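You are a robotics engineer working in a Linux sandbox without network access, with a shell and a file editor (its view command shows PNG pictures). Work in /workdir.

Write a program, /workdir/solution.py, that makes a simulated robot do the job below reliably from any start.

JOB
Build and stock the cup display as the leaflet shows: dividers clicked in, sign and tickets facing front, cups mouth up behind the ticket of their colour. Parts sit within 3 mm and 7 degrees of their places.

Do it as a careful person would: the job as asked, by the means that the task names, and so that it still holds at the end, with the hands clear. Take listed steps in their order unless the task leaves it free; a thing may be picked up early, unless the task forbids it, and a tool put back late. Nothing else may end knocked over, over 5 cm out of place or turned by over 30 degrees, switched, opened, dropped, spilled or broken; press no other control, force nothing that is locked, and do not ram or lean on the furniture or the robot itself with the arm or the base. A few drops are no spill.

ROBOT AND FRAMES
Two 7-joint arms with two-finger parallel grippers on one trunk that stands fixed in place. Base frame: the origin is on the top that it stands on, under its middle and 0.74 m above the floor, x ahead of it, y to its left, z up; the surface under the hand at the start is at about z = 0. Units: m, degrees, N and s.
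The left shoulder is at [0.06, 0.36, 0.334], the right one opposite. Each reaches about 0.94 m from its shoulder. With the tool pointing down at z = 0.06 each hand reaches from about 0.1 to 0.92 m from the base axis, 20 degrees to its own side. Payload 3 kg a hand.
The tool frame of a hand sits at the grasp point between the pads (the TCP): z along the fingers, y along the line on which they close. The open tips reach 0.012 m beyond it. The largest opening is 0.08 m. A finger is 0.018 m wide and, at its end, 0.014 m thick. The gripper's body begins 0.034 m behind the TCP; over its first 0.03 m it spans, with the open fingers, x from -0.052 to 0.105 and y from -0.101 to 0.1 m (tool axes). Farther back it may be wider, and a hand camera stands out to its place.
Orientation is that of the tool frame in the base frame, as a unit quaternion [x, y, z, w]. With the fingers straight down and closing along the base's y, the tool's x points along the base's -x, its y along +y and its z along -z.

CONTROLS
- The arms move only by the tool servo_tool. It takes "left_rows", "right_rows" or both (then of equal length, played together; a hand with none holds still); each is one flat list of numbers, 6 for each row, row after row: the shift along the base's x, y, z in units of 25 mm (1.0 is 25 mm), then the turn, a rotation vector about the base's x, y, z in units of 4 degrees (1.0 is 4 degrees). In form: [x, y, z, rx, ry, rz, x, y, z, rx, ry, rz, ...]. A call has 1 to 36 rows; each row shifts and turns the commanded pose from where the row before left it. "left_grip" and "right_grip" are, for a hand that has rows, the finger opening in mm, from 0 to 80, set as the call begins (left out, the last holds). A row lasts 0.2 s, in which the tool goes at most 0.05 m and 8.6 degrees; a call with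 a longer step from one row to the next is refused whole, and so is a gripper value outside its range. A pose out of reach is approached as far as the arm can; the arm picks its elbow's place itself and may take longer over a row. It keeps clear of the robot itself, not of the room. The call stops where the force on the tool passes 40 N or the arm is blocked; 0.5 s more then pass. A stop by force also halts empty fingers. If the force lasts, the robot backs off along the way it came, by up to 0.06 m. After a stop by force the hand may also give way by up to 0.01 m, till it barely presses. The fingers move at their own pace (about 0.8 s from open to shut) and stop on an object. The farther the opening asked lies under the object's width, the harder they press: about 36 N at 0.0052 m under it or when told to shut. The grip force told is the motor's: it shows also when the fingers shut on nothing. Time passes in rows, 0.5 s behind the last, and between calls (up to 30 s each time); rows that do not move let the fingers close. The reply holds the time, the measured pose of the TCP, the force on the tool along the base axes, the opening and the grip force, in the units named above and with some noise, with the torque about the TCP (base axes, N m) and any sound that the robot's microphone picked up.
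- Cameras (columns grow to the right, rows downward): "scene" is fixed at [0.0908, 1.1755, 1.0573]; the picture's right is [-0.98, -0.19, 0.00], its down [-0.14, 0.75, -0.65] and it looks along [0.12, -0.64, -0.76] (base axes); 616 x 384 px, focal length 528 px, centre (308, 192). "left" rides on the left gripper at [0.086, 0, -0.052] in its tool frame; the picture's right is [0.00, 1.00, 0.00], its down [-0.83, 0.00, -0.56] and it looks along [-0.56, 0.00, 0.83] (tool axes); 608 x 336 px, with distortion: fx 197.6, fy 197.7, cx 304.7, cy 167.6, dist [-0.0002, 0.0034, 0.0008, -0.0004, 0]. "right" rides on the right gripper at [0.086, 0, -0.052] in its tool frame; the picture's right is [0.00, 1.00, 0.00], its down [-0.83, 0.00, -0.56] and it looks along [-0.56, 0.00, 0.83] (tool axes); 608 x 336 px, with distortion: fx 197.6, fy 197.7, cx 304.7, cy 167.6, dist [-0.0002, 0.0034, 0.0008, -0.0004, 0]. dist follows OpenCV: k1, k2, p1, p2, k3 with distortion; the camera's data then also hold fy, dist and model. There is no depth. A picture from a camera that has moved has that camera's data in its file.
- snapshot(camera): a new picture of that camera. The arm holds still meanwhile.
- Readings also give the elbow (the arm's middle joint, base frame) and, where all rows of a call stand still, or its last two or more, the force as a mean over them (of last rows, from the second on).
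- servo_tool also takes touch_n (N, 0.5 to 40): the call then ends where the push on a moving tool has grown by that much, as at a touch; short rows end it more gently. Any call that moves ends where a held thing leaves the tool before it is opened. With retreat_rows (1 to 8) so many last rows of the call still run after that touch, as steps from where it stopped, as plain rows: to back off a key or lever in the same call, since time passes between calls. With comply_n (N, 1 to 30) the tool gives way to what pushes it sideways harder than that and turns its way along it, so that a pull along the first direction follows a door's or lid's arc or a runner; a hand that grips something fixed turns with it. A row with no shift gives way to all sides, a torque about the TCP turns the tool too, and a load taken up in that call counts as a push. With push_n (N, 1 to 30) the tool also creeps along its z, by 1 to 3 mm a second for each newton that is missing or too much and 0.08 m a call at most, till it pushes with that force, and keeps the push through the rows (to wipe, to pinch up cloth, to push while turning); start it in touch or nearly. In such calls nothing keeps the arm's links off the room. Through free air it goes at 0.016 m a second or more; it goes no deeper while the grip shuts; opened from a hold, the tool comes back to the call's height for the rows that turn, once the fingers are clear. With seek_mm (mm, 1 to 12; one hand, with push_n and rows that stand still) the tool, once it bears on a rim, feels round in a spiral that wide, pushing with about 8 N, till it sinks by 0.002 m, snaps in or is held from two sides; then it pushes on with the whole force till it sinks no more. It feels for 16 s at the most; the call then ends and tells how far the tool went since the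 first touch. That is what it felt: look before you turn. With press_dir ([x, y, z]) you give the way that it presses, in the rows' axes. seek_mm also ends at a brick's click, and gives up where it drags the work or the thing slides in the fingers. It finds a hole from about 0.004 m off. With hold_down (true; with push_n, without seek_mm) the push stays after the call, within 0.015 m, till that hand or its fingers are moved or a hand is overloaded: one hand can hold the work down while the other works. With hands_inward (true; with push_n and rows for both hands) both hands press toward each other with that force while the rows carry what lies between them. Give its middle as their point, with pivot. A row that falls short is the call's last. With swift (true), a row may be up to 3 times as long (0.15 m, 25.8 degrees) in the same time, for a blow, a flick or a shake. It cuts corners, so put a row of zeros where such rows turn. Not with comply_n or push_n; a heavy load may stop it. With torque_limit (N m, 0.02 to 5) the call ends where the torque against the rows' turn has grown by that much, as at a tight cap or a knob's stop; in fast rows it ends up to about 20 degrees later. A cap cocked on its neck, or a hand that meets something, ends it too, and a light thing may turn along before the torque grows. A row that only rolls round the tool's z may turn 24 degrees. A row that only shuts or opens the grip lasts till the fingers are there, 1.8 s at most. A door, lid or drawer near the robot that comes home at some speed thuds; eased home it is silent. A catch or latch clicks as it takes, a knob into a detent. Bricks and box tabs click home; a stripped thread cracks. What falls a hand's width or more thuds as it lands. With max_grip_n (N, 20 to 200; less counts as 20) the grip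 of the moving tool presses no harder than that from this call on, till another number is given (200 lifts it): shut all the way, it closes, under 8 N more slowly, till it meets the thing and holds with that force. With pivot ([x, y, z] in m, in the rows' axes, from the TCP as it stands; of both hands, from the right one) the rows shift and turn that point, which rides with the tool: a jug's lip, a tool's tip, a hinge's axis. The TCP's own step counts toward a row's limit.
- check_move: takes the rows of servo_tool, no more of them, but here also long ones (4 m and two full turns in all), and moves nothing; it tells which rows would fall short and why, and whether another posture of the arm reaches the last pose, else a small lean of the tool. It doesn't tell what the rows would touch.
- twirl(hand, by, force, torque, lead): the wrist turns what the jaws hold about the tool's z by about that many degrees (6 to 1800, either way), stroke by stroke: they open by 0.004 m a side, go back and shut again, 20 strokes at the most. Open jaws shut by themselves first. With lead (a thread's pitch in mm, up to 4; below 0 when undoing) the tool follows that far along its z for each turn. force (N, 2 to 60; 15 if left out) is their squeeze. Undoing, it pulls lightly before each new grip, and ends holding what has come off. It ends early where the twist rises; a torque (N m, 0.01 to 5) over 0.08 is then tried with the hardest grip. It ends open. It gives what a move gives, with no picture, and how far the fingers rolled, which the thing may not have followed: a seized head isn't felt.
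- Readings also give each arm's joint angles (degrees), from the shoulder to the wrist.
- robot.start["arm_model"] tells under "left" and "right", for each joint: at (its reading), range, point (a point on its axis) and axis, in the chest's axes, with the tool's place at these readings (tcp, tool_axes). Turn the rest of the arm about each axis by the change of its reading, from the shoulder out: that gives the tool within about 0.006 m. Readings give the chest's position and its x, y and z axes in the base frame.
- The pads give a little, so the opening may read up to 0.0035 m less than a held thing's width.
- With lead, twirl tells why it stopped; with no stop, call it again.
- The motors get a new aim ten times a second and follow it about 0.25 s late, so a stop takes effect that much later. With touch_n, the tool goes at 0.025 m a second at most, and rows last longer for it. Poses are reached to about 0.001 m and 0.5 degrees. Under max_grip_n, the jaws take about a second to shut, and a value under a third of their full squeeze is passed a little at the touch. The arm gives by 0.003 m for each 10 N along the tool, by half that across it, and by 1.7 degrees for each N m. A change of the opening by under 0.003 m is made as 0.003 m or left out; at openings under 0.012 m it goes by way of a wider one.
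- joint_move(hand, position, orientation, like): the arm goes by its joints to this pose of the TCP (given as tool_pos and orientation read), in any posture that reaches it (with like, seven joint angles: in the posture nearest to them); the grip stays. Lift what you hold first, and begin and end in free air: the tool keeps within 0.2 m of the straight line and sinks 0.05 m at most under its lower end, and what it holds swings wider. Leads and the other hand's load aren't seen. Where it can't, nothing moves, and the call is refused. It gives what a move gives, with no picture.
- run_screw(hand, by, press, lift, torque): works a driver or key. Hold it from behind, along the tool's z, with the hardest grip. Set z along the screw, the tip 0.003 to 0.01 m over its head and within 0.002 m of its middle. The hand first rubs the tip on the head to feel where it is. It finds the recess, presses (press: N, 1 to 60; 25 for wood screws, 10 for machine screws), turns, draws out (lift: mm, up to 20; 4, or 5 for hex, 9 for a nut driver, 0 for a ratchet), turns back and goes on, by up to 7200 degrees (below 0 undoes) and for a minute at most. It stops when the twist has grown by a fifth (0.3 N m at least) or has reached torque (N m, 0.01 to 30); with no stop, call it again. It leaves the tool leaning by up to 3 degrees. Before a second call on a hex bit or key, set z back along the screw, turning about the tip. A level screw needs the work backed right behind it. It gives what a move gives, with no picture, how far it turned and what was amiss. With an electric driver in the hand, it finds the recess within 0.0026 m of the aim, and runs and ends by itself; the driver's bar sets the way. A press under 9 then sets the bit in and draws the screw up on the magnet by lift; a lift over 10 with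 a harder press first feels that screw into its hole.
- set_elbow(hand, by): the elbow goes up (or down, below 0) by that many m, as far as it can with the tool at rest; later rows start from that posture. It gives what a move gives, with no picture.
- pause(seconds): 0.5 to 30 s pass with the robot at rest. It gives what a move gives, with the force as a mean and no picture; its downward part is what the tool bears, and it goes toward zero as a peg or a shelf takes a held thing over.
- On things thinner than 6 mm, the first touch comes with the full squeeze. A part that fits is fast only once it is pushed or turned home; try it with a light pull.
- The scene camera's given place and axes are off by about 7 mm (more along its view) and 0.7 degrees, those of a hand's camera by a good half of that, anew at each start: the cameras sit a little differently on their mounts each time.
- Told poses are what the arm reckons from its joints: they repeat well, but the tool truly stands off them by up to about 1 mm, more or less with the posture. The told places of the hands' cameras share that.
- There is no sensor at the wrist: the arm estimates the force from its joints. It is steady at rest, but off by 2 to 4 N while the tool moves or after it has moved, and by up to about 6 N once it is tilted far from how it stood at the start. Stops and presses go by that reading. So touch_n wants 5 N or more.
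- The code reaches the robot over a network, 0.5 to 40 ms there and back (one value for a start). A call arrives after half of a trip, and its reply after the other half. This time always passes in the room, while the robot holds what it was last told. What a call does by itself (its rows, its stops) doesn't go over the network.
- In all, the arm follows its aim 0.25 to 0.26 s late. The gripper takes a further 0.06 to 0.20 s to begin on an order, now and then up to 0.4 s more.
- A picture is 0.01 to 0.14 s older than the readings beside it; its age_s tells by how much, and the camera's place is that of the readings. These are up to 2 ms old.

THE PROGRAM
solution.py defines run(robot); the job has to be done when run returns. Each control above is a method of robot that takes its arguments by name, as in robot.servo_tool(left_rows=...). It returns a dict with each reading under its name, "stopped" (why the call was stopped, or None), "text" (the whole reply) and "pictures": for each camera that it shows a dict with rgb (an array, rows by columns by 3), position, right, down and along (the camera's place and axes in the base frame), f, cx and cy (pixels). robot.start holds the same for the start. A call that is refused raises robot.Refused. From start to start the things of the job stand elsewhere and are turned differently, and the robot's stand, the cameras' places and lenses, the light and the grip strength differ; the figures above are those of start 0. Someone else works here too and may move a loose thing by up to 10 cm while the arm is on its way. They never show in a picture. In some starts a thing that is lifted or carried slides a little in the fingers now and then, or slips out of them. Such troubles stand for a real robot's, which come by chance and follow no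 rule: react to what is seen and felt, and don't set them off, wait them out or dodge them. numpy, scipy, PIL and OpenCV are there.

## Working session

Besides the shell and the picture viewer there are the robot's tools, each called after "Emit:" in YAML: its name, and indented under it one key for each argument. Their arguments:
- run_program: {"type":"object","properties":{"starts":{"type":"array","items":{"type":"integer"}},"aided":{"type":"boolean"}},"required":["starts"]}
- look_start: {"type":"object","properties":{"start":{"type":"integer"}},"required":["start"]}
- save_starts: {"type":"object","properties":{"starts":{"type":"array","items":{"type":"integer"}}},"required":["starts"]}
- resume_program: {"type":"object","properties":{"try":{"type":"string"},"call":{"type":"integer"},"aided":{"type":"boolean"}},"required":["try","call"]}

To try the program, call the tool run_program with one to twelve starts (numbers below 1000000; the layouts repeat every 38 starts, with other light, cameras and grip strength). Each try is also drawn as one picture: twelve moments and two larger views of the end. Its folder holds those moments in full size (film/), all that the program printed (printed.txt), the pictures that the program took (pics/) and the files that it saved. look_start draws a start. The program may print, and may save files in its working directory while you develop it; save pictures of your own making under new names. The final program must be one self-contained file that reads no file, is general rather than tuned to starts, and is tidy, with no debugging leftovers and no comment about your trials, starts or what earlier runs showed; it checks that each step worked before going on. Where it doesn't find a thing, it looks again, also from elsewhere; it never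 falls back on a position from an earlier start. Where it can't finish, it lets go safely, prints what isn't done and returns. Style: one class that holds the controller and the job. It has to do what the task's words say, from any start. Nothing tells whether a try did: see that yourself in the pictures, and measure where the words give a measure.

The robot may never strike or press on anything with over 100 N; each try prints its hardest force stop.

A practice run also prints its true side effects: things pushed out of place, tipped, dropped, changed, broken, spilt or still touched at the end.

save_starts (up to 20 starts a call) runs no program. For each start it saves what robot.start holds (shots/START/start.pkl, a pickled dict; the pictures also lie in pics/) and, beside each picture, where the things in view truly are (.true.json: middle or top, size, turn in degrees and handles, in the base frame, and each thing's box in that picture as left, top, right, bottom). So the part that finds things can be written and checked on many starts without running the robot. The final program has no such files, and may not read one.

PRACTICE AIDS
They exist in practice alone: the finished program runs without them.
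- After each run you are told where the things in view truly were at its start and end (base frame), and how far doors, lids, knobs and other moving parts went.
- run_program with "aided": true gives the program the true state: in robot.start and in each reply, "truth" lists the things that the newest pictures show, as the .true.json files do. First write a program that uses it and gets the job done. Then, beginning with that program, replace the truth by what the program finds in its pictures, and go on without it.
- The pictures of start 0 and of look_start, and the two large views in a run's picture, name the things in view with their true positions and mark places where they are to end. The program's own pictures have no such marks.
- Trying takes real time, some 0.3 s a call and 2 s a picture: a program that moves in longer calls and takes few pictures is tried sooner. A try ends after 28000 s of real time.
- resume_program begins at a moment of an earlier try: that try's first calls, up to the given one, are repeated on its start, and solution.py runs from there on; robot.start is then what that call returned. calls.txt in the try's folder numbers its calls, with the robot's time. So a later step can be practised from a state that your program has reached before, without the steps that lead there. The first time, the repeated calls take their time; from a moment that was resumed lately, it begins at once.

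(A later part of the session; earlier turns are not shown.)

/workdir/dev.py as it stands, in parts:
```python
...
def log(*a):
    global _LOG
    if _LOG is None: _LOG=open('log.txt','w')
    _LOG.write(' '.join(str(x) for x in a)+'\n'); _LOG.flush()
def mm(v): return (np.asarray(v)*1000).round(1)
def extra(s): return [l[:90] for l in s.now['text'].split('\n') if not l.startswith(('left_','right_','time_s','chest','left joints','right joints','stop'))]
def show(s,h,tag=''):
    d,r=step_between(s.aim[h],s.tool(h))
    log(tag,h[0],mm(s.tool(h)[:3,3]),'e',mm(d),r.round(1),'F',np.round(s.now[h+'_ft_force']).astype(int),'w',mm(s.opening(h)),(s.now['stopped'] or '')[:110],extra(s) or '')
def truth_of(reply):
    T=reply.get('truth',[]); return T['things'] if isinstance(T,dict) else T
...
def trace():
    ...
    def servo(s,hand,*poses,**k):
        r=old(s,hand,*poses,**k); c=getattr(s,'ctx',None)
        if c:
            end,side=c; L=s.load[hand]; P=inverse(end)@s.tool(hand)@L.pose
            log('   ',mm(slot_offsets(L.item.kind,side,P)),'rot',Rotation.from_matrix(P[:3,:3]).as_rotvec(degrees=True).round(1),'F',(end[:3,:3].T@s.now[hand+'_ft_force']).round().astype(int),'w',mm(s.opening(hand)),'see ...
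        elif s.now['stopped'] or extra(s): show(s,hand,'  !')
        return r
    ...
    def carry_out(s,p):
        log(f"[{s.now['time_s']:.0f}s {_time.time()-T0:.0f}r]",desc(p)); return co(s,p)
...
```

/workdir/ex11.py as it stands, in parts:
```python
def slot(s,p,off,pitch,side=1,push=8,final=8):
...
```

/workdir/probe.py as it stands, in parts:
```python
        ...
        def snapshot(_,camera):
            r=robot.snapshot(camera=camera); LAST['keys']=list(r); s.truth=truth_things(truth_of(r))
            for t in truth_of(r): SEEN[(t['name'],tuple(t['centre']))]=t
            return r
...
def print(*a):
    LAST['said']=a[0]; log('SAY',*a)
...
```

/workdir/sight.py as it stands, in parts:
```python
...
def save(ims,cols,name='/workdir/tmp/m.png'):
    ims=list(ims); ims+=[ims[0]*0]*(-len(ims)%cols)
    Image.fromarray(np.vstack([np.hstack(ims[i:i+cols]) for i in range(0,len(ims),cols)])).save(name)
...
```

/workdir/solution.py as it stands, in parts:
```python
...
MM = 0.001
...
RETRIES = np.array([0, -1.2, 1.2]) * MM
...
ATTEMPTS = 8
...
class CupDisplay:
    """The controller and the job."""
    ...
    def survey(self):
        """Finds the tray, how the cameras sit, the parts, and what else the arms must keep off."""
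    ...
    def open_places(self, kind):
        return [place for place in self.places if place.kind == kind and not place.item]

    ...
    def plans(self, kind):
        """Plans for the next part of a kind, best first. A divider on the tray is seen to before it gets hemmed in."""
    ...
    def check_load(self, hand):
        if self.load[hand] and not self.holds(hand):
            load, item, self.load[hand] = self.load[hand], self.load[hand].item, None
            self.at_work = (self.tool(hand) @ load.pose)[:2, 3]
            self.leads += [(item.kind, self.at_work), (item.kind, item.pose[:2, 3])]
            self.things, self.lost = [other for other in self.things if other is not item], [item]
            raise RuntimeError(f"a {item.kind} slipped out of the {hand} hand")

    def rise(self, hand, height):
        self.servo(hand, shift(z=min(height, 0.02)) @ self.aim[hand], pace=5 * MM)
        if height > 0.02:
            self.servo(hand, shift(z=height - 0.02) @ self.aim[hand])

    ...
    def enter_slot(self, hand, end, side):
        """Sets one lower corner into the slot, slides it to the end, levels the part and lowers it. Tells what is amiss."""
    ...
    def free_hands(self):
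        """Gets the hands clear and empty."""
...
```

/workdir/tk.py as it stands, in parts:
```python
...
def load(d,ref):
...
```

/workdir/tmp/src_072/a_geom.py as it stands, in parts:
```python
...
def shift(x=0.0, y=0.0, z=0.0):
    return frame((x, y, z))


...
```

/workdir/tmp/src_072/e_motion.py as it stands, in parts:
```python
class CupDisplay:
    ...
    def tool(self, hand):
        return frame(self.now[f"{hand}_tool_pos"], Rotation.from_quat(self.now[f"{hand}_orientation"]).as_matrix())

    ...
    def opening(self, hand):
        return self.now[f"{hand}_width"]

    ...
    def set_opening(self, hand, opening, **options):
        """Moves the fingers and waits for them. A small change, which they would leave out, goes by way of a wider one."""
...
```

```bash
cd /workdir && awk '$2>=140 && $2<=200' runs/072_start213/calls.txt | cut -c1-160; sed -n 1837,2075p solution.py
```

```text
97 141.9 s joint_move
98 143.0 s joint_move
99 145.4 s servo_tool
100 149.9 s servo_tool
101 150.8 s servo_tool
102 151.6 s servo_tool
103 153.5 s servo_tool
104 155.3 s servo_tool
105 156.2 s servo_tool
106 156.9 s servo_tool
107 158.5 s servo_tool
108 159.6 s servo_tool
109 160.5 s servo_tool
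110 161.7 s servo_tool
111 162.6 s servo_tool
112 164.0 s servo_tool
113 164.9 s servo_tool
114 165.6 s servo_tool
115 167.0 s servo_tool
116 167.9 s servo_tool
117 168.9 s servo_tool
118 170.6 s servo_tool
119 171.6 s servo_tool
120 172.6 s servo_tool
121 173.5 s servo_tool
122 174.2 s servo_tool
123 175.4 s servo_tool
124 176.6 s servo_tool
125 177.8 s servo_tool
126 179.9 s servo_tool
127 181.0 s servo_tool
128 181.9 s servo_tool
129 182.7 s servo_tool
130 184.0 s servo_tool
131 185.1 s servo_tool
132 186.5 s servo_tool
133 188.0 s servo_tool
134 189.7 s servo_tool
135 190.9 s servo_tool
136 191.8 s servo_tool
137 193.3 s servo_tool
138 194.2 s servo_tool
139 197.3 s joint_move
140 198.6 s joint_move
    def feel(self, hand, goal):
        """Lowers the tool to the goal. True if it bears on something first, which one more short step has to confirm."""
        while not self.servo(hand, goal, touch_n=5, pace=1.2 * MM):
            here = self.tool(hand)
            if not self.now["stopped"]:
                raise RuntimeError(f"the {hand} arm fell short")
            self.servo(hand, shift(z=-2 * MM) @ here, rest=1)
            self.check_load(hand)
            if here[2, 3] - self.tool(hand)[2, 3] < 1 * MM:
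                self.servo(hand, here)
                return True
            if self.tool(hand)[2, 3] < goal[2, 3]:
                break
        return False

    def enter_slot(self, hand, end, side):
        """Sets one lower corner into the slot, slides it to the end, levels the part and lowers it. Tells what is amiss."""
        load = self.load[hand]
        kind = load.item.kind
        pitch, beyond = ENTRY_PITCH[kind], RIM_TOUCH[kind]

        def tool_at(along, across, sink, pitch=pitch, wag=0.0):
            return end @ pitched(kind, side, along, across, sink, pitch, wag) @ inverse(load.pose)

        def felt():
            return slot_offsets(kind, side, inverse(end) @ self.tool(hand) @ load.pose)

        # The part may have slid in the fingers: a touch beyond the slot's end tells how low it hangs.
        if not self.servo(hand, tool_at(beyond, 0, -20 * MM), touch_n=12):
            raise RuntimeError(f"the {kind} met something above its slot")
        if self.feel(hand, tool_at(beyond, 0, 3.5 * MM if load.hold.drop else 2.5 * MM)):
            load.pose = load.pose @ shift(z=felt()[2])
        entries = [(-3.5 * MM, across) for across in PROBES]
        if kind == "divider":
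            entries.insert(1, (-9 * MM, 0))
        for along, across in entries:
            self.servo(hand, tool_at(*felt()[:2], -3 * MM), tool_at(along, across, -3 * MM), pace=3 * MM)
            if not self.feel(hand, tool_at(along, across, 4 * MM)) or felt()[2] > 2 * MM:
                break
        else:
            raise RuntimeError(f"the {kind} did not find its slot")
        sink = min(felt()[2] - 0.5 * MM, 3.5 * MM)
        for _ in range(3):
            unhindered = self.servo(hand, tool_at(beyond + 2.5 * MM, across, sink), touch_n=5, pace=1 * MM)
            if felt()[0] > along + 2 * MM:
                break
        if unhindered and kind != "sign":
            return "did not meet the end of its slot"
        along = felt()[0]
        self.servo(hand, tool_at(along, across, sink, 0), pace=2 * MM)
        if kind == "sign":
            across += LEAN_ON
            self.servo(hand, tool_at(along, across, sink, 0), pace=2 * MM)
        bottom = SLOT_DEPTH - load.hold.drop
        self.feel(hand, tool_at(along - 0.3 * MM, across, bottom + (0 if load.hold.drop else 3 * MM), 0))
        enough = 3 * MM if kind == "divider" else max(bottom - 4 * MM, 5.5 * MM)
        if felt()[2] > enough:
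            return None
        # The trailing corner hangs on the slot's lip: it is wagged from side to side under a light push.
        along, across, _ = felt()
        for wag in WAGS:
            self.servo(hand, tool_at(along, across, min(felt()[2] + 2.5 * MM, bottom + MM), 0, wag), pace=1.5 * MM, rest=2)
            if felt()[2] > enough + 0.5 * MM:
                self.feel(hand, tool_at(along, across, bottom, 0))
                return None
        return "jams in its slot"

    def insert(self, hand, end, side):
        """Puts a part into its slot. The fingers do not centre a card held by its edges, so it is also tried to either side."""
        load = self.load[hand]
        for aside in RETRIES if load.hold.drop else RETRIES[:1]:
            if not (amiss := self.enter_slot(hand, end @ shift(y=aside), side)):
                return
            self.rise(hand, 0.015)
            self.check_load(hand)
        raise RuntimeError(f"the {load.item.kind} {amiss}")

    def click_in(self, hand, leave):
        """Presses on a divider with one shut finger, ever harder, until it is heard to snap home."""
        tool = fingertip_on(leave.end, leave.hold)
        self.set_opening(hand, 0, max_grip_n=200)
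        self.servo(hand, shift(z=0.012) @ tool, touch_n=12)
        if self.feel(hand, shift(z=-4 * MM) @ tool):
            touching = min(self.tool(hand), tool, key=lambda pose: pose[2, 3])
            for depth in np.arange(4, 17, 1.5) * MM:
                if self.snapped or not self.servo(hand, shift(z=-depth) @ touching, pace=2 * MM, rest=2):
                    break
        self.servo(hand, shift(z=0.05) @ tool, pace=0.01)
        if not self.snapped:
            raise RuntimeError("a divider did not click in")

    def set_down(self, hand, end):
        tool = end @ inverse(self.load[hand].pose)
        if not self.servo(hand, shift(z=0.02) @ tool, touch_n=8, pace=0.01):
            raise RuntimeError("the part met something above its place")
        self.feel(hand, shift(z=-3 * MM) @ tool)

    def put(self, leave):
        hand = leave.hand
        self.travel(hand, leave.joints)
        self.at_work = leave.end[:2, 3]
        self.check_load(hand)
        if leave.side:
            self.insert(hand, leave.end, leave.side)
        else:
            self.set_down(hand, leave.end)
        self.let_go(leave)

    def let_go(self, leave):
        hand, item = leave.hand, self.load[leave.hand].item
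        self.set_opening(hand, leave.opening)
        self.load[hand], item.pose, item.stand = None, leave.end, None
        self.rise(hand, LIFT[item.kind])

    def reseat_sign(self, plan):
        """Eases a sign that leans too far in its slot and sets it down again."""
        hand, tool = plan.hand, plan.leave.end @ shift(y=LEAN_ON) @ plan.hold.pose
        self.take_hold(plan)
        self.servo(hand, shift(z=6 * MM) @ self.aim[hand], shift(z=6 * MM) @ tool, pace=2 * MM)
        self.feel(hand, shift(z=-3 * MM) @ tool)
        self.let_go(plan.leave)

    def put_back(self, hand):
        """Frees a hand that could not finish: the part goes back to where it was, or onto a clear spot."""
        item, hold = self.load[hand].item, self.load[hand].hold
        origin = [] if item.stand else [SimpleNamespace(pose=item.pose, slotted=item.kind == "sign")]
        self.known = {}
        for spot in itertools.chain(origin, self.resting_spots(item, (0.2, 0.25, 0.3, 0.35, 0.4))):
            if leave := self.way_to_leave(hand, item, hold, spot):
                return self.put(leave)
        raise RuntimeError(f"there is nowhere to leave the {item.kind}")

    def carry_out(self, plan):
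        item, leave = plan.item, plan.leave
        if item.kind == "sign" and (np.abs(item.pose - leave.end)[:3, 3] < (0.01, 3 * MM, 2 * MM)).all():
            self.reseat_sign(plan)
        else:
            self.pick(plan)
            if plan.meeting:
                self.hand_over(plan)
            self.snapped = False
            self.put(leave)
        final = any(plan.place is place for place in self.places)
        if final and item.kind == "divider" and not self.snapped:
            self.click_in(leave.hand, leave)
        if self.check_placed(leave.hand, item) and final:
            plan.place.item, item.place = item, plan.place

    # ------------------------------------------------------------ the job

    def free_hands(self):
        """Gets the hands clear and empty."""
        for hand in HANDS:
            self.servo(hand, rest=2)
            if self.tool(hand)[2, 3] < 0.1 or self.load[hand]:
                self.rise(hand, 0.05)
            with contextlib.suppress(RuntimeError):
                self.check_load(hand)
            if self.load[hand]:
                self.put_back(hand)

    def recover(self):
        """Frees the hands and looks where things are now: round the place of the setback, then all over the bench."""
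        x, y = self.at_work
        self.free_hands()
        for item in self.things:
            item.inspected = False
        views, searched = self.look_round(x, y), []
        self.follow_tray(views)
        self.take_stock(views, (x - 0.16, y - 0.16), (x + 0.16, y + 0.16), upset=True)
        for kind, spot in self.leads + [(kind, np.array([x, y])) for kind in KIT]:
            if kind in self.missing() and not any(kind == other and norm(spot - near) < 0.1 for other, near in searched):
                searched.append((kind, spot))
                self.search_fallen(kind, spot)
        if self.missing():
            self.take_stock(self.look_over_bench(self.random.uniform(-40, 40)), *BENCH, upset=True)
        self.leads = [(kind, spot) for kind, spot in searched if kind in self.missing()]
        self.just_looked = True

    def do_step(self, kind):
        """Brings the parts of one kind to their places, with a few attempts for each."""
        attempts, upset = 0, False
        while (left := len(self.open_places(kind))) and attempts < ATTEMPTS:
            try:
                if upset:
                    self.recover()
                if upset and kind == "ticket" and left < KIT[kind]:
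                    self.review(np.inf)
                upset = False
                if kind in ("stop", "ticket") and self.rack and (drag := self.plan_drag(self.rack)):
                    self.drag(drag)
                plan = next(filter(None, self.plans(kind)), None)
                if not plan:
                    raise RuntimeError(f"no way to bring a {kind} to its place")
                if plan.hold:
                    self.carry_out(plan)
                else:
                    self.sweep(plan)
            except (RuntimeError, self.robot.Refused) as setback:
                print(f"Setback: {setback}.")
                self.shunned.append(self.last_goal)
                upset = True
            attempts += 1
            if len(self.open_places(kind)) < left:
                attempts, self.berth, self.shunned = 0, 0.0, []
        if upset:
            self.free_hands()

    def withdraw(self, hand):
        """Lowers whatever the hand still holds until it bears on something, lets go and raises the arm."""
        if self.load[hand]:
            self.servo(hand, shift(z=-self.tool(hand)[2, 3]) @ self.aim[hand], touch_n=6)
            self.set_opening(hand, self.opening(hand) + 12 * MM)
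            self.load[hand] = None
        if self.tool(hand)[2, 3] < 0.1:
            self.rise(hand, 0.08)
        self.park(hand)

    def run(self):
        try:
            self.survey()
            for kind in KIT:
                self.do_step(kind)
                for _ in range(2 if kind in REVIEW_AFTER else 0):
                    if not (undone := self.review(REVIEW_AFTER[kind])):
                        break
                    for again in undone:
                        self.do_step(again)
        except (RuntimeError, self.robot.Refused) as failure:
            print(f"Stopping: {failure}.")
        for hand in HANDS:
            with contextlib.suppress(RuntimeError, self.robot.Refused):
                self.withdraw(hand)
        left = [" ".join(filter(None, (place.colour, place.kind))) for place in self.places if not place.item]
        print("The display is built and stocked." if self.places and not left else f"Not done: {', '.join(left) or 'all'}.")


def run(robot):
    CupDisplay(robot).run()
```

```bash
cd /workdir && ls runs/072_start213/film runs/072_start213/pics | head -80; sed -n 1038,1075p solution.py; sed -n 1729,1792p solution.py; cat build.sh
```

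```text
runs/072_start213/film:
00_0s.png
01_15s.png
02_27s.png
03_46s.png
04_61s.png
05_82s.png
06_124s.png
07_150s.png
08_167s.png
09_197s.png
10_221s.png
11_255s.png

runs/072_start213/pics:
000_left.json
000_left.png
000_right.json
000_right.png
000_scene.json
000_scene.png
006_left.json
006_left.png
011_left.json
011_left.png
015_left.json
015_left.png
020_left.json
020_left.png
024_left.json
024_left.png
029_left.json
029_left.png
033_left.json
033_left.png
038_left.json
038_left.png
044_right.json
044_right.png
048_right.json
048_right.png
053_right.json
053_right.png
057_right.json
057_right.png
062_right.json
062_right.png
067_right.json
067_right.png
071_right.json
071_right.png
076_right.json
076_right.png
081_right.json
081_right.png
089_left.json
089_left.png
095_left.json
095_left.png
100_left.json
100_left.png
105_left.json
105_left.png
    def servo(self, hand, *poses, pace=0.03, rest=0, opening=None, **options):
        """Leads the tool through the poses at `pace` metres a row. False if it was stopped on the way."""
        rows, last = [], self.aim[hand]
        for pose in poses:
            move, spin = step_between(last, pose)
            count = int(np.ceil(max(norm(move) / pace, norm(spin) / min(8, 400 * pace), 1)))
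            rows += [np.r_[move / 0.025, spin / 4] / count] * count
            last = pose
        rows += [np.zeros(6)] * rest
        if opening is not None:
            options[f"{hand}_grip"] = float(np.clip(opening / MM, 0, 80))
        for first in range(0, len(rows), 36):
            options[f"{hand}_rows"] = np.concatenate(rows[first:first + 36]).tolist()
            self.now = self.robot.servo_tool(**options)
            self.snapped |= any(line.startswith("heard") and "snap" in line for line in self.now["text"].splitlines())
            if self.now["stopped"] or "out of reach" in self.now["text"]:
                self.berth = min(self.berth + 2 * MM * ("robot's body" in self.now["text"]), 8 * MM)
                self.aim[hand] = self.tool(hand)
                return False
        self.aim[hand] = self.tool(hand) if "push_n" in options else last
        return True

    def set_opening(self, hand, opening, **options):
        """Moves the fingers and waits for them. A small change, which they would leave out, goes by way of a wider one."""
        if 0 < opening < 0.07 and 0.5 * MM < abs(self.opening(hand) - opening) < 3.5 * MM and not self.load[hand]:
            self.set_opening(hand, opening + 8 * MM)
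        self.servo(hand, rest=1, opening=opening, **options)
        for _ in range(4):
            before = self.opening(hand)
            if opening > 0 and abs(before - opening) < 1.5 * MM:
                return
            self.servo(hand, rest=1)
            if abs(self.opening(hand) - before) < 0.3 * MM:
                return

    # ------------------------------------------------------------ keeping clear

    def solids(self, without=()):
    def grip(self, hand, item, hold):
        """Shuts the fingers on a part. False if they do not meet it."""
        before = self.opening(hand)
        self.set_opening(hand, hold.shut, max_grip_n=hold.force)
        self.load[hand] = SimpleNamespace(item=item, hold=hold, pose=inverse(hold.pose))
        if not self.holds(hand):
            self.load[hand] = None
            self.set_opening(hand, before)
        return bool(self.load[hand])

    def holds(self, hand):
        hold = self.load[hand].hold
        if hold.shut:
            return self.now[f"{hand}_grasp_force"] > 0.6
        return max(hold.width - 12 * MM, hold.width / 2) < self.opening(hand) < hold.width + 2.5 * MM

    def check_load(self, hand):
        if self.load[hand] and not self.holds(hand):
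            load, item, self.load[hand] = self.load[hand], self.load[hand].item, None
            self.at_work = (self.tool(hand) @ load.pose)[:2, 3]
            self.leads += [(item.kind, self.at_work), (item.kind, item.pose[:2, 3])]
            self.things, self.lost = [other for other in self.things if other is not item], [item]
            raise RuntimeError(f"a {item.kind} slipped out of the {hand} hand")

    def rise(self, hand, height):
        self.servo(hand, shift(z=min(height, 0.02)) @ self.aim[hand], pace=5 * MM)
        if height > 0.02:
            self.servo(hand, shift(z=height - 0.02) @ self.aim[hand])

    def reach_down(self, hand, tool, hold):
        """Lowers the open hand round a part. Where the fingers have little room, they feel for the gap."""
        narrow = hold.opening - hold.width < 4 * MM
        for aside in PROBES if narrow else PROBES[:1]:
            goal = tool @ shift(y=aside)
            if not self.servo(hand, shift(z=0.02 if narrow else 0.035) @ goal, touch_n=12):
                return False
            self.servo(hand, goal, touch_n=5 if narrow else 8, pace=3 * MM)
            if norm(self.tool(hand)[:3, 3] - goal[:3, 3]) < 2.5 * MM:
                return True
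            if not self.now["stopped"]:
                return False
            self.rise(hand, 4 * MM)
        return False

    def take_hold(self, plan):
        hand, item, hold = plan.hand, plan.item, plan.hold
        self.at_work = item.pose[:2, 3]
        self.park(OTHER[hand])
        self.set_opening(hand, hold.opening)
        self.travel(hand, plan.joints)
        self.look_again(hand, item)
        reached = self.reach_down(hand, item.pose @ hold.pose, hold)
        if reached and not (upright(item) or hold.shut) and self.feel(hand, shift(z=-6 * MM) @ self.aim[hand]):
            self.rise(hand, 1 * MM)
        if not (reached and self.grip(hand, item, hold)):
            self.rise(hand, LIFT[item.kind])
            raise RuntimeError(f"the {hand} hand missed a {item.kind}")

    def pick(self, plan):
        self.take_hold(plan)
        self.rise(plan.hand, LIFT[plan.item.kind])
        self.check_load(plan.hand)

    def drag(self, plan):
#!/bin/bash
# build.sh [extra files] -> solution.py
cd /workdir; cat src/[a-y]_*.py "$@" > solution.py
```

```bash
cd /workdir && python3 -c "
from PIL import Image
a=[Image.open('runs/072_start213/film/'+n) for n in ['07_150s.png','08_167s.png','09_197s.png','10_221s.png']]
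w,h=a[0].size
m=Image.new('RGB',(2*w,2*h))
for i,x in enumerate(a): m.paste(x,((i%2)*w,(i//2)*h))
m.save('tmp/m213.png'); print(m.size)
"; ls runs/072_start213; ls runs/072_start213/pics | tail -12; awk '$2>=194 && $2<=256' runs/072_start213/calls.txt | cut -c1-60 | tr '\n' ';'; grep -n "RIM_TOUCH\|ENTRY_PITCH\|^PROBES\|^WAGS\|^ATTEMPTS\|^LIFT\|^SLOT_DEPTH\|^RETRIES" solution.py | head
```

```text
(1280, 800)
calls.txt
film
film.png
pics
printed.txt
solution.py
076_right.json
076_right.png
081_right.json
081_right.png
089_left.json
089_left.png
095_left.json
095_left.png
100_left.json
100_left.png
105_left.json
105_left.png
138 194.2 s servo_tool;139 197.3 s joint_move;140 198.6 s joint_move;141 201.4 s servo_tool;142 202.3 s servo_tool;143 203.9 s servo_tool;144 204.6 s servo_tool;145 205.4 s joint_move;146 208.2 s servo_tool;147 209.2 s servo_tool;148 210.5 s servo_tool;149 211.2 s servo_tool;150 212.0 s joint_move;151 214.8 s servo_tool;152 215.8 s servo_tool;153 217.1 s servo_tool;154 217.8 s servo_tool;155 218.6 s joint_move;156 221.4 s servo_tool;157 222.3 s servo_tool;158 223.7 s servo_tool;159 224.4 s servo_tool;160 225.2 s joint_move;161 227.9 s servo_tool;162 228.8 s servo_tool;163 230.4 s servo_tool;164 231.1 s servo_tool;165 231.9 s joint_move;166 234.6 s servo_tool;167 235.6 s servo_tool;168 237.2 s servo_tool;169 238.0 s servo_tool;170 238.8 s joint_move;171 241.5 s servo_tool;172 242.4 s servo_tool;173 243.9 s servo_tool;174 244.7 s servo_tool;175 245.5 s joint_move;176 248.1 s servo_tool;177 249.1 s servo_tool;178 250.0 s servo_tool;179 251.6 s servo_tool;180 252.7 s servo_tool;181 255.2 s joint_move;305:LIFT = {"divider": 0.07, "stop": 0.06, "ticket": 0.06, "cup": 0.08, "sign": 0.08}
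312:ENTRY_PITCH = {"divider": 6.5, "stop": 6.5, "ticket": 6.5, "sign": 4.5}
313:RIM_TOUCH = {"divider": 8 * MM, "stop": 4 * MM, "ticket": 4 * MM, "sign": 4 * MM}
314:PROBES = np.array([0, 1.2, -1.2, 2.4, -2.4, 0.6, -0.6, 1.8, -1.8]) * MM
315:RETRIES = np.array([0, -1.2, 1.2]) * MM
316:WAGS = np.array([0, 1.4, -1.4, 2.4, -2.4]) * MM
319:ATTEMPTS = 8
1538:                entries = [pitched(item.kind, side, along, 0, sink, ENTRY_PITCH[item.kind])
1539:                           for along, sink in ((0, 4 * MM), (RIM_TOUCH[item.kind], 2.5 * MM))]
1856:        pitch, beyond = ENTRY_PITCH[kind], RIM_TOUCH[kind]
```

View /workdir/tmp/m213.png

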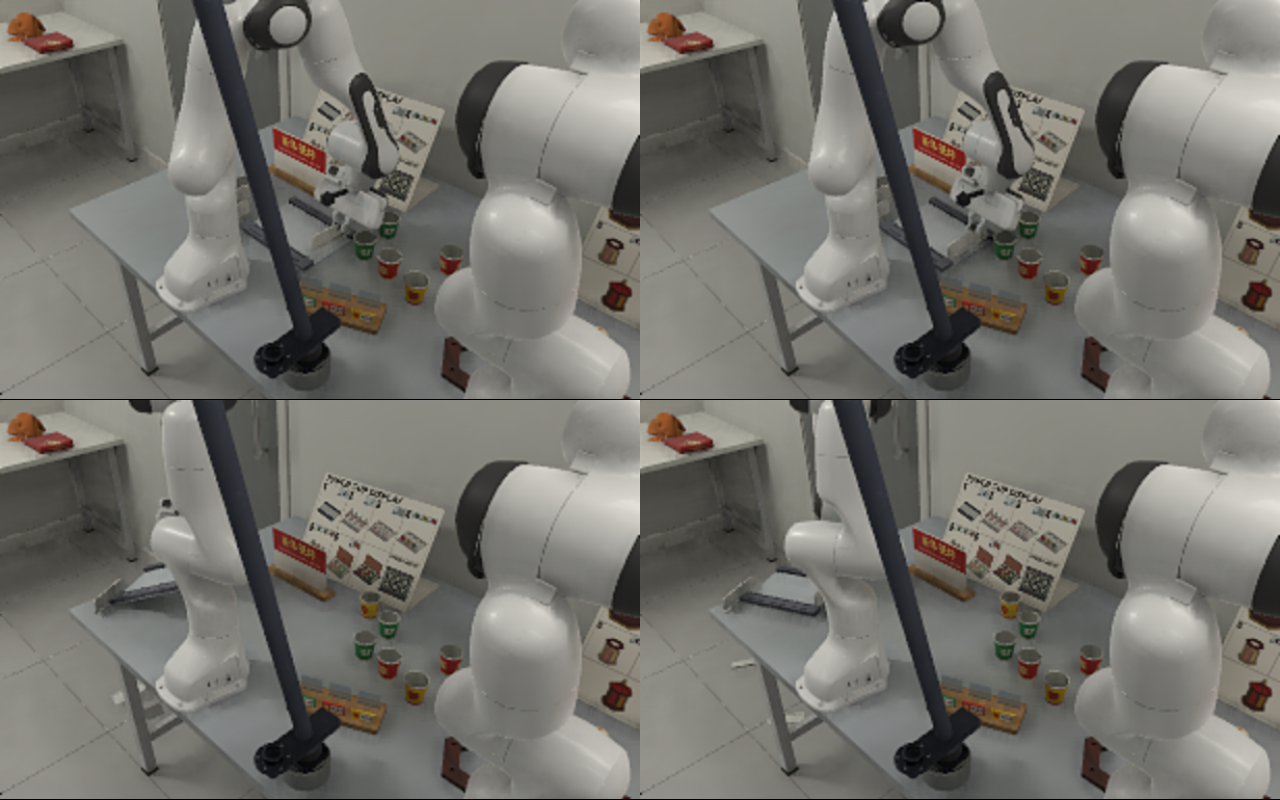

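```bash
cd /workdir && ls src; cat src/dev.py 2>/dev/null | head -80 || true; ls *.py; cat dev.py | head -90; cat z_run.py; sed -n 296,325p solution.py; sed -n 1012,1027p solution.py; sed -n 1460,1497p solution.py
```

```text
a_geom.py
b_model.py
c_grasp.py
d_sight.py
e_motion.py
f_look.py
g_handle.py
h_insert.py
i_job.py
aided.py
al.py
ba_tray.py
base.py
both.py
cupx.py
cupy.py
data.py
dd.py
dev.py
drops.py
ed.py
ex1.py
ex10.py
ex11.py
ex12.py
ex13.py
ex14.py
ex2.py
ex3.py
ex4.py
ex5.py
ex6.py
ex7.py
ex8.py
ex9.py
fit.py
ft.py
ft2.py
held.py
hv.py
hv2.py
hv3.py
hv4.py
hv5.py
hx.py
hy.py
ins.py
kin.py
lc.py
lc2.py
lc3.py
mock.py
mont.py
nose.py
pl3.py
plan2.py
plantest.py
probe.py
probe2.py
rt.py
sg.py
sg2.py
sg3.py
sg4.py
sg5.py
sg6.py
sight.py
sl.py
slips.py
smoke.py
solution.py
st.py
sw.py
sw2.py
t1.py
t2.py
t3.py
t4.py
t5.py
tab.py
tf.py
tip.py
tk.py
tk2.py
tk3.py
tk4.py
tk5.py
tk6.py
tk7.py
ua.py
ub.py
vis.py
x1.py
x2.py
x3.py
x4.py
x5.py
x6.py
z_run.py


# ======== development only
import time as _time, pickle as _pickle, traceback as _tb
np.set_printoptions(suppress=True,linewidth=200)
_LOG=None
def log(*a):
    global _LOG
    if _LOG is None: _LOG=open('log.txt','w')
    _LOG.write(' '.join(str(x) for x in a)+'\n'); _LOG.flush()
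def mm(v): return (np.asarray(v)*1000).round(1)
def extra(s): return [l[:90] for l in s.now['text'].split('\n') if not l.startswith(('left_','right_','time_s','chest','left joints','right joints','stop'))]
def show(s,h,tag=''):
    d,r=step_between(s.aim[h],s.tool(h))
    log(tag,h[0],mm(s.tool(h)[:3,3]),'e',mm(d),r.round(1),'F',np.round(s.now[h+'_ft_force']).astype(int),'w',mm(s.opening(h)),(s.now['stopped'] or '')[:110],extra(s) or '')
def truth_of(reply):
    T=reply.get('truth',[]); return T['things'] if isinstance(T,dict) else T
def truth_things(T):
    out=[]
    for t in T:
        n=t['name'];c=t['centre'];col=next((k for k in LANES if k in n),None); it=None
        if 'divider' in n: it=thing('divider',planar(c[0],c[1],t['yaw']+90,c[2])@turn('x',t['tilt']*(t['tilt']>45)))
        elif 'front stop' in n: it=thing('stop',planar(c[0],c[1],t['yaw']+180,c[2]))
        elif 'price ticket' in n: it=thing('ticket',planar(c[0],c[1],t['yaw']+180,c[2]),col)
        elif n=='header sign': it=thing('sign',planar(c[0],c[1],t['yaw']+180,c[2]))
        elif n.startswith('small') and n.endswith('cup'): it=thing('cup',planar(c[0],c[1],0,c[2]),col)
        if it: it.raw=(t['yaw'],t['tilt']); out.append(it)
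    return out
def hdesc(h):
    h=SimpleNamespace(**vars(h))
    z=h.pose[:3,2]
    return f"w{h.width*1000:.0f} lean{np.degrees(np.arccos(min(1,-z[2]))):.0f} at{mm(h.pose[:3,3]).astype(int).tolist()} op{h.opening*1000:.0f}".replace(', ',',')
def desc(p):
    if not p: return None
    return f"{p.item.kind} {p.item.colour or ''} {mm(p.item.pose[:2,3])} {p.hand[0]} {hdesc(p.hold)}"+(f" -> {hdesc(p.leave.hold)}" if p.meeting else '')+f" to {mm(p.leave.end[:2,3])} side{p.leave.side} c{p.cost:.1f}"
def camera_pose(position,azimuth,lean):
    return frame(position)@turn('z',azimuth)@turn('y',34-lean)@DOWN@shift(*-CAMERA[:3,3])
def trace():
    "log every low servo call"
    old=CupDisplay.servo
    def servo(s,hand,*poses,**k):
        r=old(s,hand,*poses,**k); c=getattr(s,'ctx',None)
        if c:
            end,side=c; L=s.load[hand]; P=inverse(end)@s.tool(hand)@L.pose
            log('   ',mm(slot_offsets(L.item.kind,side,P)),'rot',Rotation.from_matrix(P[:3,:3]).as_rotvec(degrees=True).round(1),'F',(end[:3,:3].T@s.now[hand+'_ft_force']).round().astype(int),'w',mm(s.opening(hand)),'seek' if 'seek_mm' in k else '',(s.now['stopped'] or '')[29:60],[e for e in extra(s) if 'heard' in e] or '')
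        elif s.now['stopped'] or extra(s): show(s,hand,'  !')
        return r
    CupDisplay.servo=servo
    ins=CupDisplay.insert
    def insert(s,hand,end,side):
        s.ctx=(end,side)
        try: return ins(s,hand,end,side)
        finally: s.ctx=None
    CupDisplay.insert=insert
    co=CupDisplay.carry_out
    def carry_out(s,p):
        log(f"[{s.now['time_s']:.0f}s {_time.time()-T0:.0f}r]",desc(p)); return co(s,p)
    CupDisplay.carry_out=carry_out
T0=_time.time()
def complete(things):
    "fill in the rack, the holder and cards missing from the truth"
    t=next((t for t in things if t.kind=='ticket'),None)
    if t is None: return things
    R=t.pose@shift(-{'green':1,'red':0,'yellow':-1}[t.colour]*.068,-.024); R[2,3]=0
    new=[thing('ticket',R@shift(k*.068,.024,.023),c) for c,k in (('green',1),('red',0),('yellow',-1))]+[thing('stop',R@shift(k*.068,-.024,.03)) for k in (1,0,-1)]
    keep=[]
    for t in things+new:
        if not any(o.kind==t.kind and norm(o.pose[:3,3]-t.pose[:3,3])<.006 for o in keep): keep.append(t)
    keep.append(thing('rack',R))
    for t in keep:
        if t.kind in('stop','ticket') and np.abs(apply(inverse(R),t.pose[:3,3])[:2]).tolist()<[.08,.03] and abs(apply(inverse(R),t.pose[:3,3])[1])<.03: t.stand=keep[-1]
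    for t in things:
        if t.kind=='sign': H=t.pose.copy(); H[2,3]=0; keep.append(thing('holder',H)); break
    return keep


def run(robot):
    CupDisplay(robot).run()
        "cup": np.array([58, 58, 60]) * MM}
SEAT, SLOT_DEPTH = 6 * MM, 13 * MM
LANES = {"red": 70 * MM, "yellow": 0.0, "green": -70 * MM}
DIVIDER_ROWS = np.array([-105, -35, 35, 105]) * MM
SLOT_ROW = {"ticket": -98 * MM, "stop": -76 * MM, "sign": 81 * MM}
CUP_ROWS = (-35 * MM, 35 * MM)
KIT = {"divider": 4, "stop": 3, "ticket": 3, "cup": 6, "sign": 1}
RACK_SLOTS = {kind: [shift(x * MM, y * MM, 5 * MM + SIZE[kind][2] / 2) for x in (-68, 0, 68)]
              for kind, y in (("ticket", 24), ("stop", -24))}
LIFT = {"divider": 0.07, "stop": 0.06, "ticket": 0.06, "cup": 0.08, "sign": 0.08}
REST_HEIGHT = {"divider": 4 * MM, "stop": 2.5 * MM, "ticket": 2.5 * MM}
CUP_ON_ITS_SIDE = shift(z=24.3 * MM) @ turn("y", 82.3)
USUAL_TILTS = {"divider": (7, 25), "stop": (18,), "ticket": (18,), "cup": (35,), "sign": (4,)}
BACK_OFF = 0.07
LEAN_ON = 3 * MM  # left upright, the sign might fall back in its wide slot, so its top is taken this far to the front
SAG = 0.9 / MM  # degrees by which a part held by its edges swings down, for its distance from the pads
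ENTRY_PITCH = {"divider": 6.5, "stop": 6.5, "ticket": 6.5, "sign": 4.5}
RIM_TOUCH = {"divider": 8 * MM, "stop": 4 * MM, "ticket": 4 * MM, "sign": 4 * MM}
PROBES = np.array([0, 1.2, -1.2, 2.4, -2.4, 0.6, -0.6, 1.8, -1.8]) * MM
RETRIES = np.array([0, -1.2, 1.2]) * MM
WAGS = np.array([0, 1.4, -1.4, 2.4, -2.4]) * MM
TOLERANCE = {"cup": 1.8 * MM, "ticket": 5 * MM, "sign": 2.6 * MM}
REVIEW_AFTER = {"ticket": np.inf, "cup": 2.3 * MM, "sign": 3 * MM}  # with how far off a cup may then be
ATTEMPTS = 8

# What each kind of thing fills, as boxes in its own frame: centre, half size and rounding in mm.
SHAPES = {
    "divider": [((0, 0, 0), (70, 2, 23), 0), ((0, 0, -17), (70, 6, 6), 0)],
    "stop": [((0, 0, 0), (26, 2.5, 25), 0)],
    "ticket": [((0, 0, 0), (26, 2.5, 18), 0)],
    def __init__(self, robot):
        self.robot = robot
        self.now = robot.start
        self.aim = {hand: self.tool(hand) for hand in HANDS}
        self.load = dict.fromkeys(HANDS)
        self.mounts = dict.fromkeys(HANDS, CAMERA)
        self.tray = self.rack = self.at_work = None
        self.things, self.lost, self.leads, self.places, self.shunned, self.known = [], [], [], [], [], {}
        self.snapped = self.just_looked = self.fumbled = False
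        self.last_goal, self.berth = None, 0.0
        self.fixtures = [TABLE, *WALLS, *NOT_YET_SEEN]
        self.random = np.random.default_rng(0)

    # ------------------------------------------------------------ readings

    def tool(self, hand):
    def check_placed(self, hand, item):
        """Whether a part that was just let go stands where it should. The depth felt in its slot vouches for a clear one."""
        if item.kind in ("divider", "stop"):
            return True
        guesses, edges = guesses_near(item.kind, item.pose), looks(guise_of(item)).edges
        freedom = IN_A_SLOT if item.kind == "ticket" else freedom_of(item.kind, item.pose)
        for thorough in (item.kind == "sign", True):
            views = self.look_round(*item.pose[:2, 3]) if thorough else [self.look(hand)]
            fit = best_fit(views, edges, guesses, freedom, (5, 3, 2, 1.5))
            if fit.share > 0.35:
                break
        else:
            raise RuntimeError(f"a {item.kind} is not where it was let go")
        off, askew = step_between(item.pose, fit.pose)
        true = norm(off) < TOLERANCE[item.kind] and norm(askew) < 5
        if item.kind != "ticket" or not true:
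            item.pose = fit.pose
        return true

    def review(self, limit):
        """Looks over the display. The kinds of the parts that no longer stand true, which are then to be done again."""
        views, undone = self.look_round(*self.tray.pose[:2, 3]), []
        if self.open_places("sign"):
            self.true_up_tray(views)
        for place in self.places if views else ():
            item, pose = place.item, None
            if item and item.kind == "ticket" and unseated(views, guise_of(item), place.pose) is not None:
                pose = unseated(self.look_closely(*place.pose[:2, 3]) + views, guise_of(item), place.pose)
            if item and item.kind == "cup":
                fit = measured(views, "cup", item.pose, (5, 3, 2, 1.5))
                pose = fit.pose if fit.share < 0.35 or norm(fit.pose[:3, 3] - place.pose[:3, 3]) > limit else None
            if pose is not None:
                item.pose, item.place, place.item = pose, None, None
                undone.append(item.kind)
        return [kind for kind in KIT if kind in undone]

    # ------------------------------------------------------------ choosing a grasp
```

```bash
cd /workdir && cat > probe3.py <<'EOF'


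def run(robot):
    trace()
    job = CupDisplay(robot)
    job.survey()
    plan = next(filter(None, job.plans("divider")), None)
    try:
        job.carry_out(plan)
        log("placed, snapped", job.snapped)
    except RuntimeError as e:
        log("setback", e, "snapped", job.snapped)
        show(job, plan.leave.hand, "after")
    print(open("log.txt").read())
EOF
./build.sh dev.py probe3.py && python3 -c "import ast;ast.parse(open('solution.py').read())"
```

```text
(no output)
```

Emit:
run_program:
  starts: [213]
  aided: true

```text
start 213: the program ran to its end; ended at 180 s after 120 calls; force stops 0; side effects: none; picture: runs/073_start213/film.png
truly, at the start (base frame, m): front stop middle [0.159, 0.141, 0.03], turned -66.0 degrees; red price ticket middle [0.143, 0.059, 0.023], turned -66.0 degrees; small red cup middle [0.338, 0.062, 0.03], turned -91.0 degrees; small red cup middle [0.455, -0.035, 0.03], turned -113.0 degrees; front stop middle [0.186, 0.079, 0.03], turned -66.0 degrees; yellow price ticket middle [0.17, -0.003, 0.023], turned -66.0 degrees; small yellow cup middle [0.316, -0.033, 0.03], turned -69.0 degrees; small yellow cup middle [0.496, 0.254, 0.03], turned -92.0 degrees; front stop middle [0.214, 0.017, 0.03], turned -66.0 degrees; green price ticket middle [0.115, 0.121, 0.023], turned -66.0 degrees; small green cup middle [0.35, 0.148, 0.03], turned -40.0 degrees; small green cup middle [0.459, 0.16, 0.03], turned 75.0 degrees; header sign middle [0.47, 0.508, 0.08], turned -89.0 degrees; lane divider middle [0.201, 0.497, 0.023], turned -84.0 degrees; lane divider middle [0.324, 0.557, 0.023], turned -96.0 degrees; lane divider middle [0.324, 0.606, 0.023], turned -100.0 degrees
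truly, at the end (base frame, m): front stop middle [0.159, 0.141, 0.03], turned -66.0 degrees; red price ticket middle [0.143, 0.059, 0.023], turned -66.0 degrees; small red cup middle [0.338, 0.062, 0.03], turned -91.0 degrees; small red cup middle [0.455, -0.035, 0.03], turned -113.0 degrees; front stop middle [0.186, 0.079, 0.03], turned -66.0 degrees; yellow price ticket middle [0.17, -0.003, 0.023], turned -66.0 degrees; small yellow cup middle [0.316, -0.033, 0.03], turned -69.0 degrees; small yellow cup middle [0.496, 0.254, 0.03], turned -92.0 degrees; front stop middle [0.214, 0.017, 0.03], turned -66.0 degrees; green price ticket middle [0.115, 0.121, 0.023], turned -66.0 degrees; small green cup middle [0.35, 0.148, 0.03], turned -40.0 degrees; small green cup middle [0.459, 0.16, 0.03], turned 75.0 degrees; header sign middle [0.47, 0.508, 0.08], turned -89.0 degrees; lane divider middle [0.201, 0.497, 0.023], turned -84.0 degrees; lane divider middle [0.324, 0.557, 0.023], turned -96.0 degrees; lane divider middle [0.324, 0.606, 0.023], turned -100.0 degrees
[94s 132r] divider  [188.2 680.3] l w4 lean24 at[25,0,14] op20 to [302.  225.3] side1 c2.6
    [  7.8   0.3 -19.4] rot [0.  6.5 0.1] F [ 0 -1  0] w 3.6   
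    [8.8 0.2 0.9] rot [0.  6.5 0.1] F [ 2 -1  1] w 3.6  : the force on the tool changed 
    [8.9 0.2 1. ] rot [0.1 6.3 0. ] F [-1 -1  8] w 3.6   
    [8.8 0.2 1. ] rot [0.1 6.5 0. ] F [ 1 -1  2] w 3.6   
    [-3.6 -0.  -3.8] rot [0.1 6.5 0. ] F [ 2 -1  0] w 3.6   
    [-3.4  0.4  3.7] rot [0.1 6.5 0. ] F [ 1 -1  0] w 3.6   
    [0.1 0.4 3.8] rot [0.1 6.9 0. ] F [ 1  0 -1] w 3.6   the force on the tool changed  
    [-0.5 -0.5  3.1] rot [-0.1 -0.5 -0. ] F [ 1 -2 -1] w 3.6   
    [ 0.  -0.4 10.1] rot [-0.1 -0.3 -0. ] F [ 1 -3  2] w 3.6   the force on the tool changed  
    [-0.  -0.5 10.7] rot [-0.1  0.  -0. ] F [ 1 -2  8] w 3.6   
    [-0.3 -0.  10.1] rot [-0.1 -0.3 -0. ] F [ 1 -2  2] w 3.6   
  ! l [298.9 218.8  67.9] e [0. 0. 0.] [0. 0. 0.] F [0 0 2] w 0.0 stopped in row 12 (left hand): the force on the tool changed by as much as was asked; the commanded pose now l 
  ! l [298.9 218.7  66.9] e [0.2 0.4 4.3] [0.1 0.1 0. ] F [ 0  4 16] w 0.0  ['heard: snap']
placed, snapped True
```

```bash
cd /workdir && cat > probe4.py <<'EOF'


def run(robot):
    job = CupDisplay(robot)
    def tell(tag):
        print(tag, mm(job.tool("left")[:3, 3]), np.round(job.now["left_ft_force"], 1), np.round(job.now["left_wrist_torque"], 2), mm(job.opening("left")), extra(job))
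    def truth():
        r = robot.snapshot(camera="left")
        for t in truth_of(r):
            if "cup" not in t["name"] and "ticket" not in t["name"] and "stop" not in t["name"]:
                print("   ", t["name"], np.round(t["centre"], 4), t.get("yaw"), t.get("tilt"))
    tell("start")
    truth()
    job.now = robot.pause(seconds=0.5); tell("rest")
    for _ in range(5):
        job.servo("left", shift(z=0.005) @ job.aim["left"], pace=0.005, rest=3); tell("up")
    truth()
EOF
./build.sh dev.py probe4.py
```

```text
(no output)
```

Emit:
resume_program:
  try: "072_start213"
  call: 134
  aided: true

```text
start 213: the program ran to its end; ended at 198 s after 8 calls; force stops 0; side effects: cups divider is still touched; picture: runs/074_start213/film.png
truly, at the start (base frame, m): front stop middle [0.159, 0.141, 0.03], turned -66.0 degrees; red price ticket middle [0.143, 0.059, 0.023], turned -66.0 degrees; small red cup middle [0.338, 0.062, 0.03], turned -91.0 degrees; small red cup middle [0.455, -0.035, 0.03], turned -113.0 degrees; front stop middle [0.186, 0.079, 0.03], turned -66.0 degrees; yellow price ticket middle [0.17, -0.003, 0.023], turned -66.0 degrees; small yellow cup middle [0.316, -0.033, 0.03], turned -69.0 degrees; small yellow cup middle [0.496, 0.254, 0.03], turned -92.0 degrees; front stop middle [0.214, 0.017, 0.03], turned -66.0 degrees; green price ticket middle [0.115, 0.121, 0.023], turned -66.0 degrees; small green cup middle [0.35, 0.148, 0.03], turned -40.0 degrees; small green cup middle [0.459, 0.16, 0.03], turned 75.0 degrees; header sign middle [0.47, 0.508, 0.08], turned -89.0 degrees; lane divider middle [0.201, 0.497, 0.023], turned -84.0 degrees; lane divider middle [0.324, 0.557, 0.023],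 turned -96.0 degrees; lane divider middle [0.324, 0.606, 0.023], turned -100.0 degrees
truly, at the end (base frame, m): front stop middle [0.159, 0.141, 0.03], turned -66.0 degrees; red price ticket middle [0.143, 0.059, 0.023], turned -66.0 degrees; small red cup middle [0.338, 0.062, 0.03], turned -91.0 degrees; small red cup middle [0.455, -0.035, 0.03], turned -113.0 degrees; front stop middle [0.186, 0.079, 0.03], turned -66.0 degrees; yellow price ticket middle [0.17, -0.003, 0.023], turned -66.0 degrees; small yellow cup middle [0.316, -0.033, 0.03], turned -69.0 degrees; small yellow cup middle [0.496, 0.254, 0.03], turned -92.0 degrees; front stop middle [0.214, 0.017, 0.03], turned -66.0 degrees; green price ticket middle [0.115, 0.121, 0.023], turned -66.0 degrees; small green cup middle [0.35, 0.148, 0.03], turned -40.0 degrees; small green cup middle [0.459, 0.16, 0.03], turned 75.0 degrees; header sign middle [0.47, 0.508, 0.08], turned -89.0 degrees; lane divider middle [0.201, 0.497, 0.023], turned -84.0 degrees; lane divider middle [0.324, 0.557, 0.023], turned -96.0 degrees; lane divider middle [0.324, 0.606, 0.023], turned -100.0 degrees
start [324.4 226.5  56.3] [ 3.2 -7.7  7.7] [ 0.17  0.17 -0.03] 3.2 []
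    header sign [0.47  0.508 0.08 ] -89.0 2
    lane divider [0.201 0.497 0.023] -84.0 0
    lane divider [0.324 0.557 0.023] -96.0 0
    lane divider [0.324 0.606 0.023] -100.0 0
rest [324.3 226.5  56.3] [ 3.2 -7.6  7.7] [ 0.19  0.17 -0.06] 3.2 []
up [322.5 227.9  58. ] [ 2.3 -1.5 -3.9] [ 0.12 -0.11  0.02] 3.2 []
up [322.1 228.2  62.2] [-1.6  1.3 -4.6] [ 0.06 -0.31 -0.17] 3.2 []
up [322.2 228.6  67.9] [ 1.   0.  -6.1] [-0.02 -0.03 -0.31] 3.4 []
up [321.5 229.   72.2] [-1.4  1.3 -7.9] [ 0.07 -0.08 -0.36] 3.5 []
up [322.  229.4  77. ] [-0.6  1.9 -6.8] [-0.02 -0.12 -0.22] 3.6 []
    header sign [0.47  0.508 0.08 ] -89.0 2
    lane divider [0.201 0.497 0.023] -84.0 0
    lane divider [0.324 0.557 0.023] -96.0 0
    lane divider [0.324 0.606 0.023] -100.0 0
```

```bash
cd /workdir && for d in runs/0[5-7]*; do if grep -q "is built" $d/printed.txt 2>/dev/null; then echo "$(tail -1 $d/calls.txt | awk '{print int($2)}'):$(grep -c Setback $d/printed.txt)"; fi; done | sort -n | tr '\n' ' '; echo
python3 - <<'EOF'
import re,glob
def sub(old,new):
    hits=[f for f in glob.glob('src/*.py') if old in open(f).read()]
    assert len(hits)==1,(old,hits)
    s=open(hits[0]).read(); assert s.count(old)==1
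    open(hits[0],'w').write(s.replace(old,new))
sub('''        load = self.load[hand]
        for aside in RETRIES if load.hold.drop else RETRIES[:1]:
            if not (amiss := self.enter_slot(hand, end @ shift(y=aside), side)):
                return
            self.rise(hand, 0.015)
            self.check_load(hand)
        raise RuntimeError(f"the {load.item.kind} {amiss}")
''','''        load, unloaded = self.load[hand], self.now[f"{hand}_ft_force"][2]
        for aside in RETRIES if load.hold.drop else RETRIES[:1]:
            if not (amiss := self.enter_slot(hand, end @ shift(y=aside), side)):
                return
            if load.item.kind != "divider":
                self.rise(hand, 0.015)
            elif self.snapped or not self.comes_free(hand, unloaded):
                return
            self.check_load(hand)
        raise RuntimeError(f"the {load.item.kind} {amiss}")

    def comes_free(self, hand, unloaded):
        """Draws a divider up out of its slot. If the weight of the tray comes with it, it is lowered again."""
        seat = self.tool(hand)
        self.servo(hand, shift(z=0.018) @ seat, pace=5 * MM, rest=3)
        if self.now[f"{hand}_ft_force"][2] > unloaded - 4.5:
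            return True
        self.servo(hand, seat, touch_n=12, pace=3 * MM)
        return False
''')
sub('''        attempts, upset = 0, False
        while (left := len(self.open_places(kind))) and attempts < ATTEMPTS:
            try:
''','''        attempts, upset = 0, False
        while (left := len(self.open_places(kind))) and attempts < ATTEMPTS:
            if upset and self.now["time_s"] > PATIENCE:
                self.free_hands()
                raise RuntimeError("the setbacks do not end")
            try:
''')
sub("ATTEMPTS = 8\n","ATTEMPTS = 8\nPATIENCE = 1600  # seconds after which a further setback ends the work\n")
EOF
./build.sh z_run.py && diff tmp/final_072.py solution.py; python3 -c "import solution" && sed -n '/^def fingertip_on/,/^$/p' solution.py
```

```text
930:1 944:0 949:0 963:0 975:1 999:1 1000:0 1004:0 1005:1 1005:1 1022:1 1038:1 1043:0 1044:2 1055:1 1135:1 1159:2 1175:2 1203:2 
319a320
> PATIENCE = 1600  # seconds after which a further setback ends the work
1906c1907
<         load = self.load[hand]
---
>         load, unloaded = self.load[hand], self.now[f"{hand}_ft_force"][2]
1910c1911,1914
<             self.rise(hand, 0.015)
---
>             if load.item.kind != "divider":
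>                 self.rise(hand, 0.015)
>             elif self.snapped or not self.comes_free(hand, unloaded):
>                 return
1913a1918,1926
>     def comes_free(self, hand, unloaded):
>         """Draws a divider up out of its slot. If the weight of the tray comes with it, it is lowered again."""
>         seat = self.tool(hand)
>         self.servo(hand, shift(z=0.018) @ seat, pace=5 * MM, rest=3)
>         if self.now[f"{hand}_ft_force"][2] > unloaded - 4.5:
>             return True
>         self.servo(hand, seat, touch_n=12, pace=3 * MM)
>         return False
> 
2019a2033,2035
>             if upset and self.now["time_s"] > PATIENCE:
>                 self.free_hands()
>                 raise RuntimeError("the setbacks do not end")
def fingertip_on(end, hold):
    """The tool pose, turned as in the grasp, at which one shut finger rests on the middle of a divider's top."""
    axes = (end @ hold.pose)[:3, :3]
    tip = (np.clip(-0.05 * axes[2, 0], -9 * MM, 9 * MM), 7 * MM, 12 * MM)
    return frame(apply(end, SIZE["divider"] / 2 * UP) - axes @ tip, axes)
```

```bash
cd /workdir && sed -i 's/^PATIENCE = 1600/PATIENCE = 1500/' src/*.py && cat > probe4.py <<'EOF'


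def run(robot):
    job = CupDisplay(robot)
    print("free:", job.comes_free("left", 0.0), mm(job.tool("left")[:3, 3]), job.now["left_ft_force"], job.now["stopped"])
    job.set_opening("left", 0.02)
    job.rise("left", 0.07)
    job.rise("left", 0.1)
    for t in truth_of(robot.snapshot(camera="left")):
        if "cup" not in t["name"] or "divider" in t["name"]:
            print("   ", t["name"], np.round(t["centre"], 4), t.get("yaw"), t.get("tilt"))
EOF
./build.sh dev.py probe4.py
```

```text
(no output)
```

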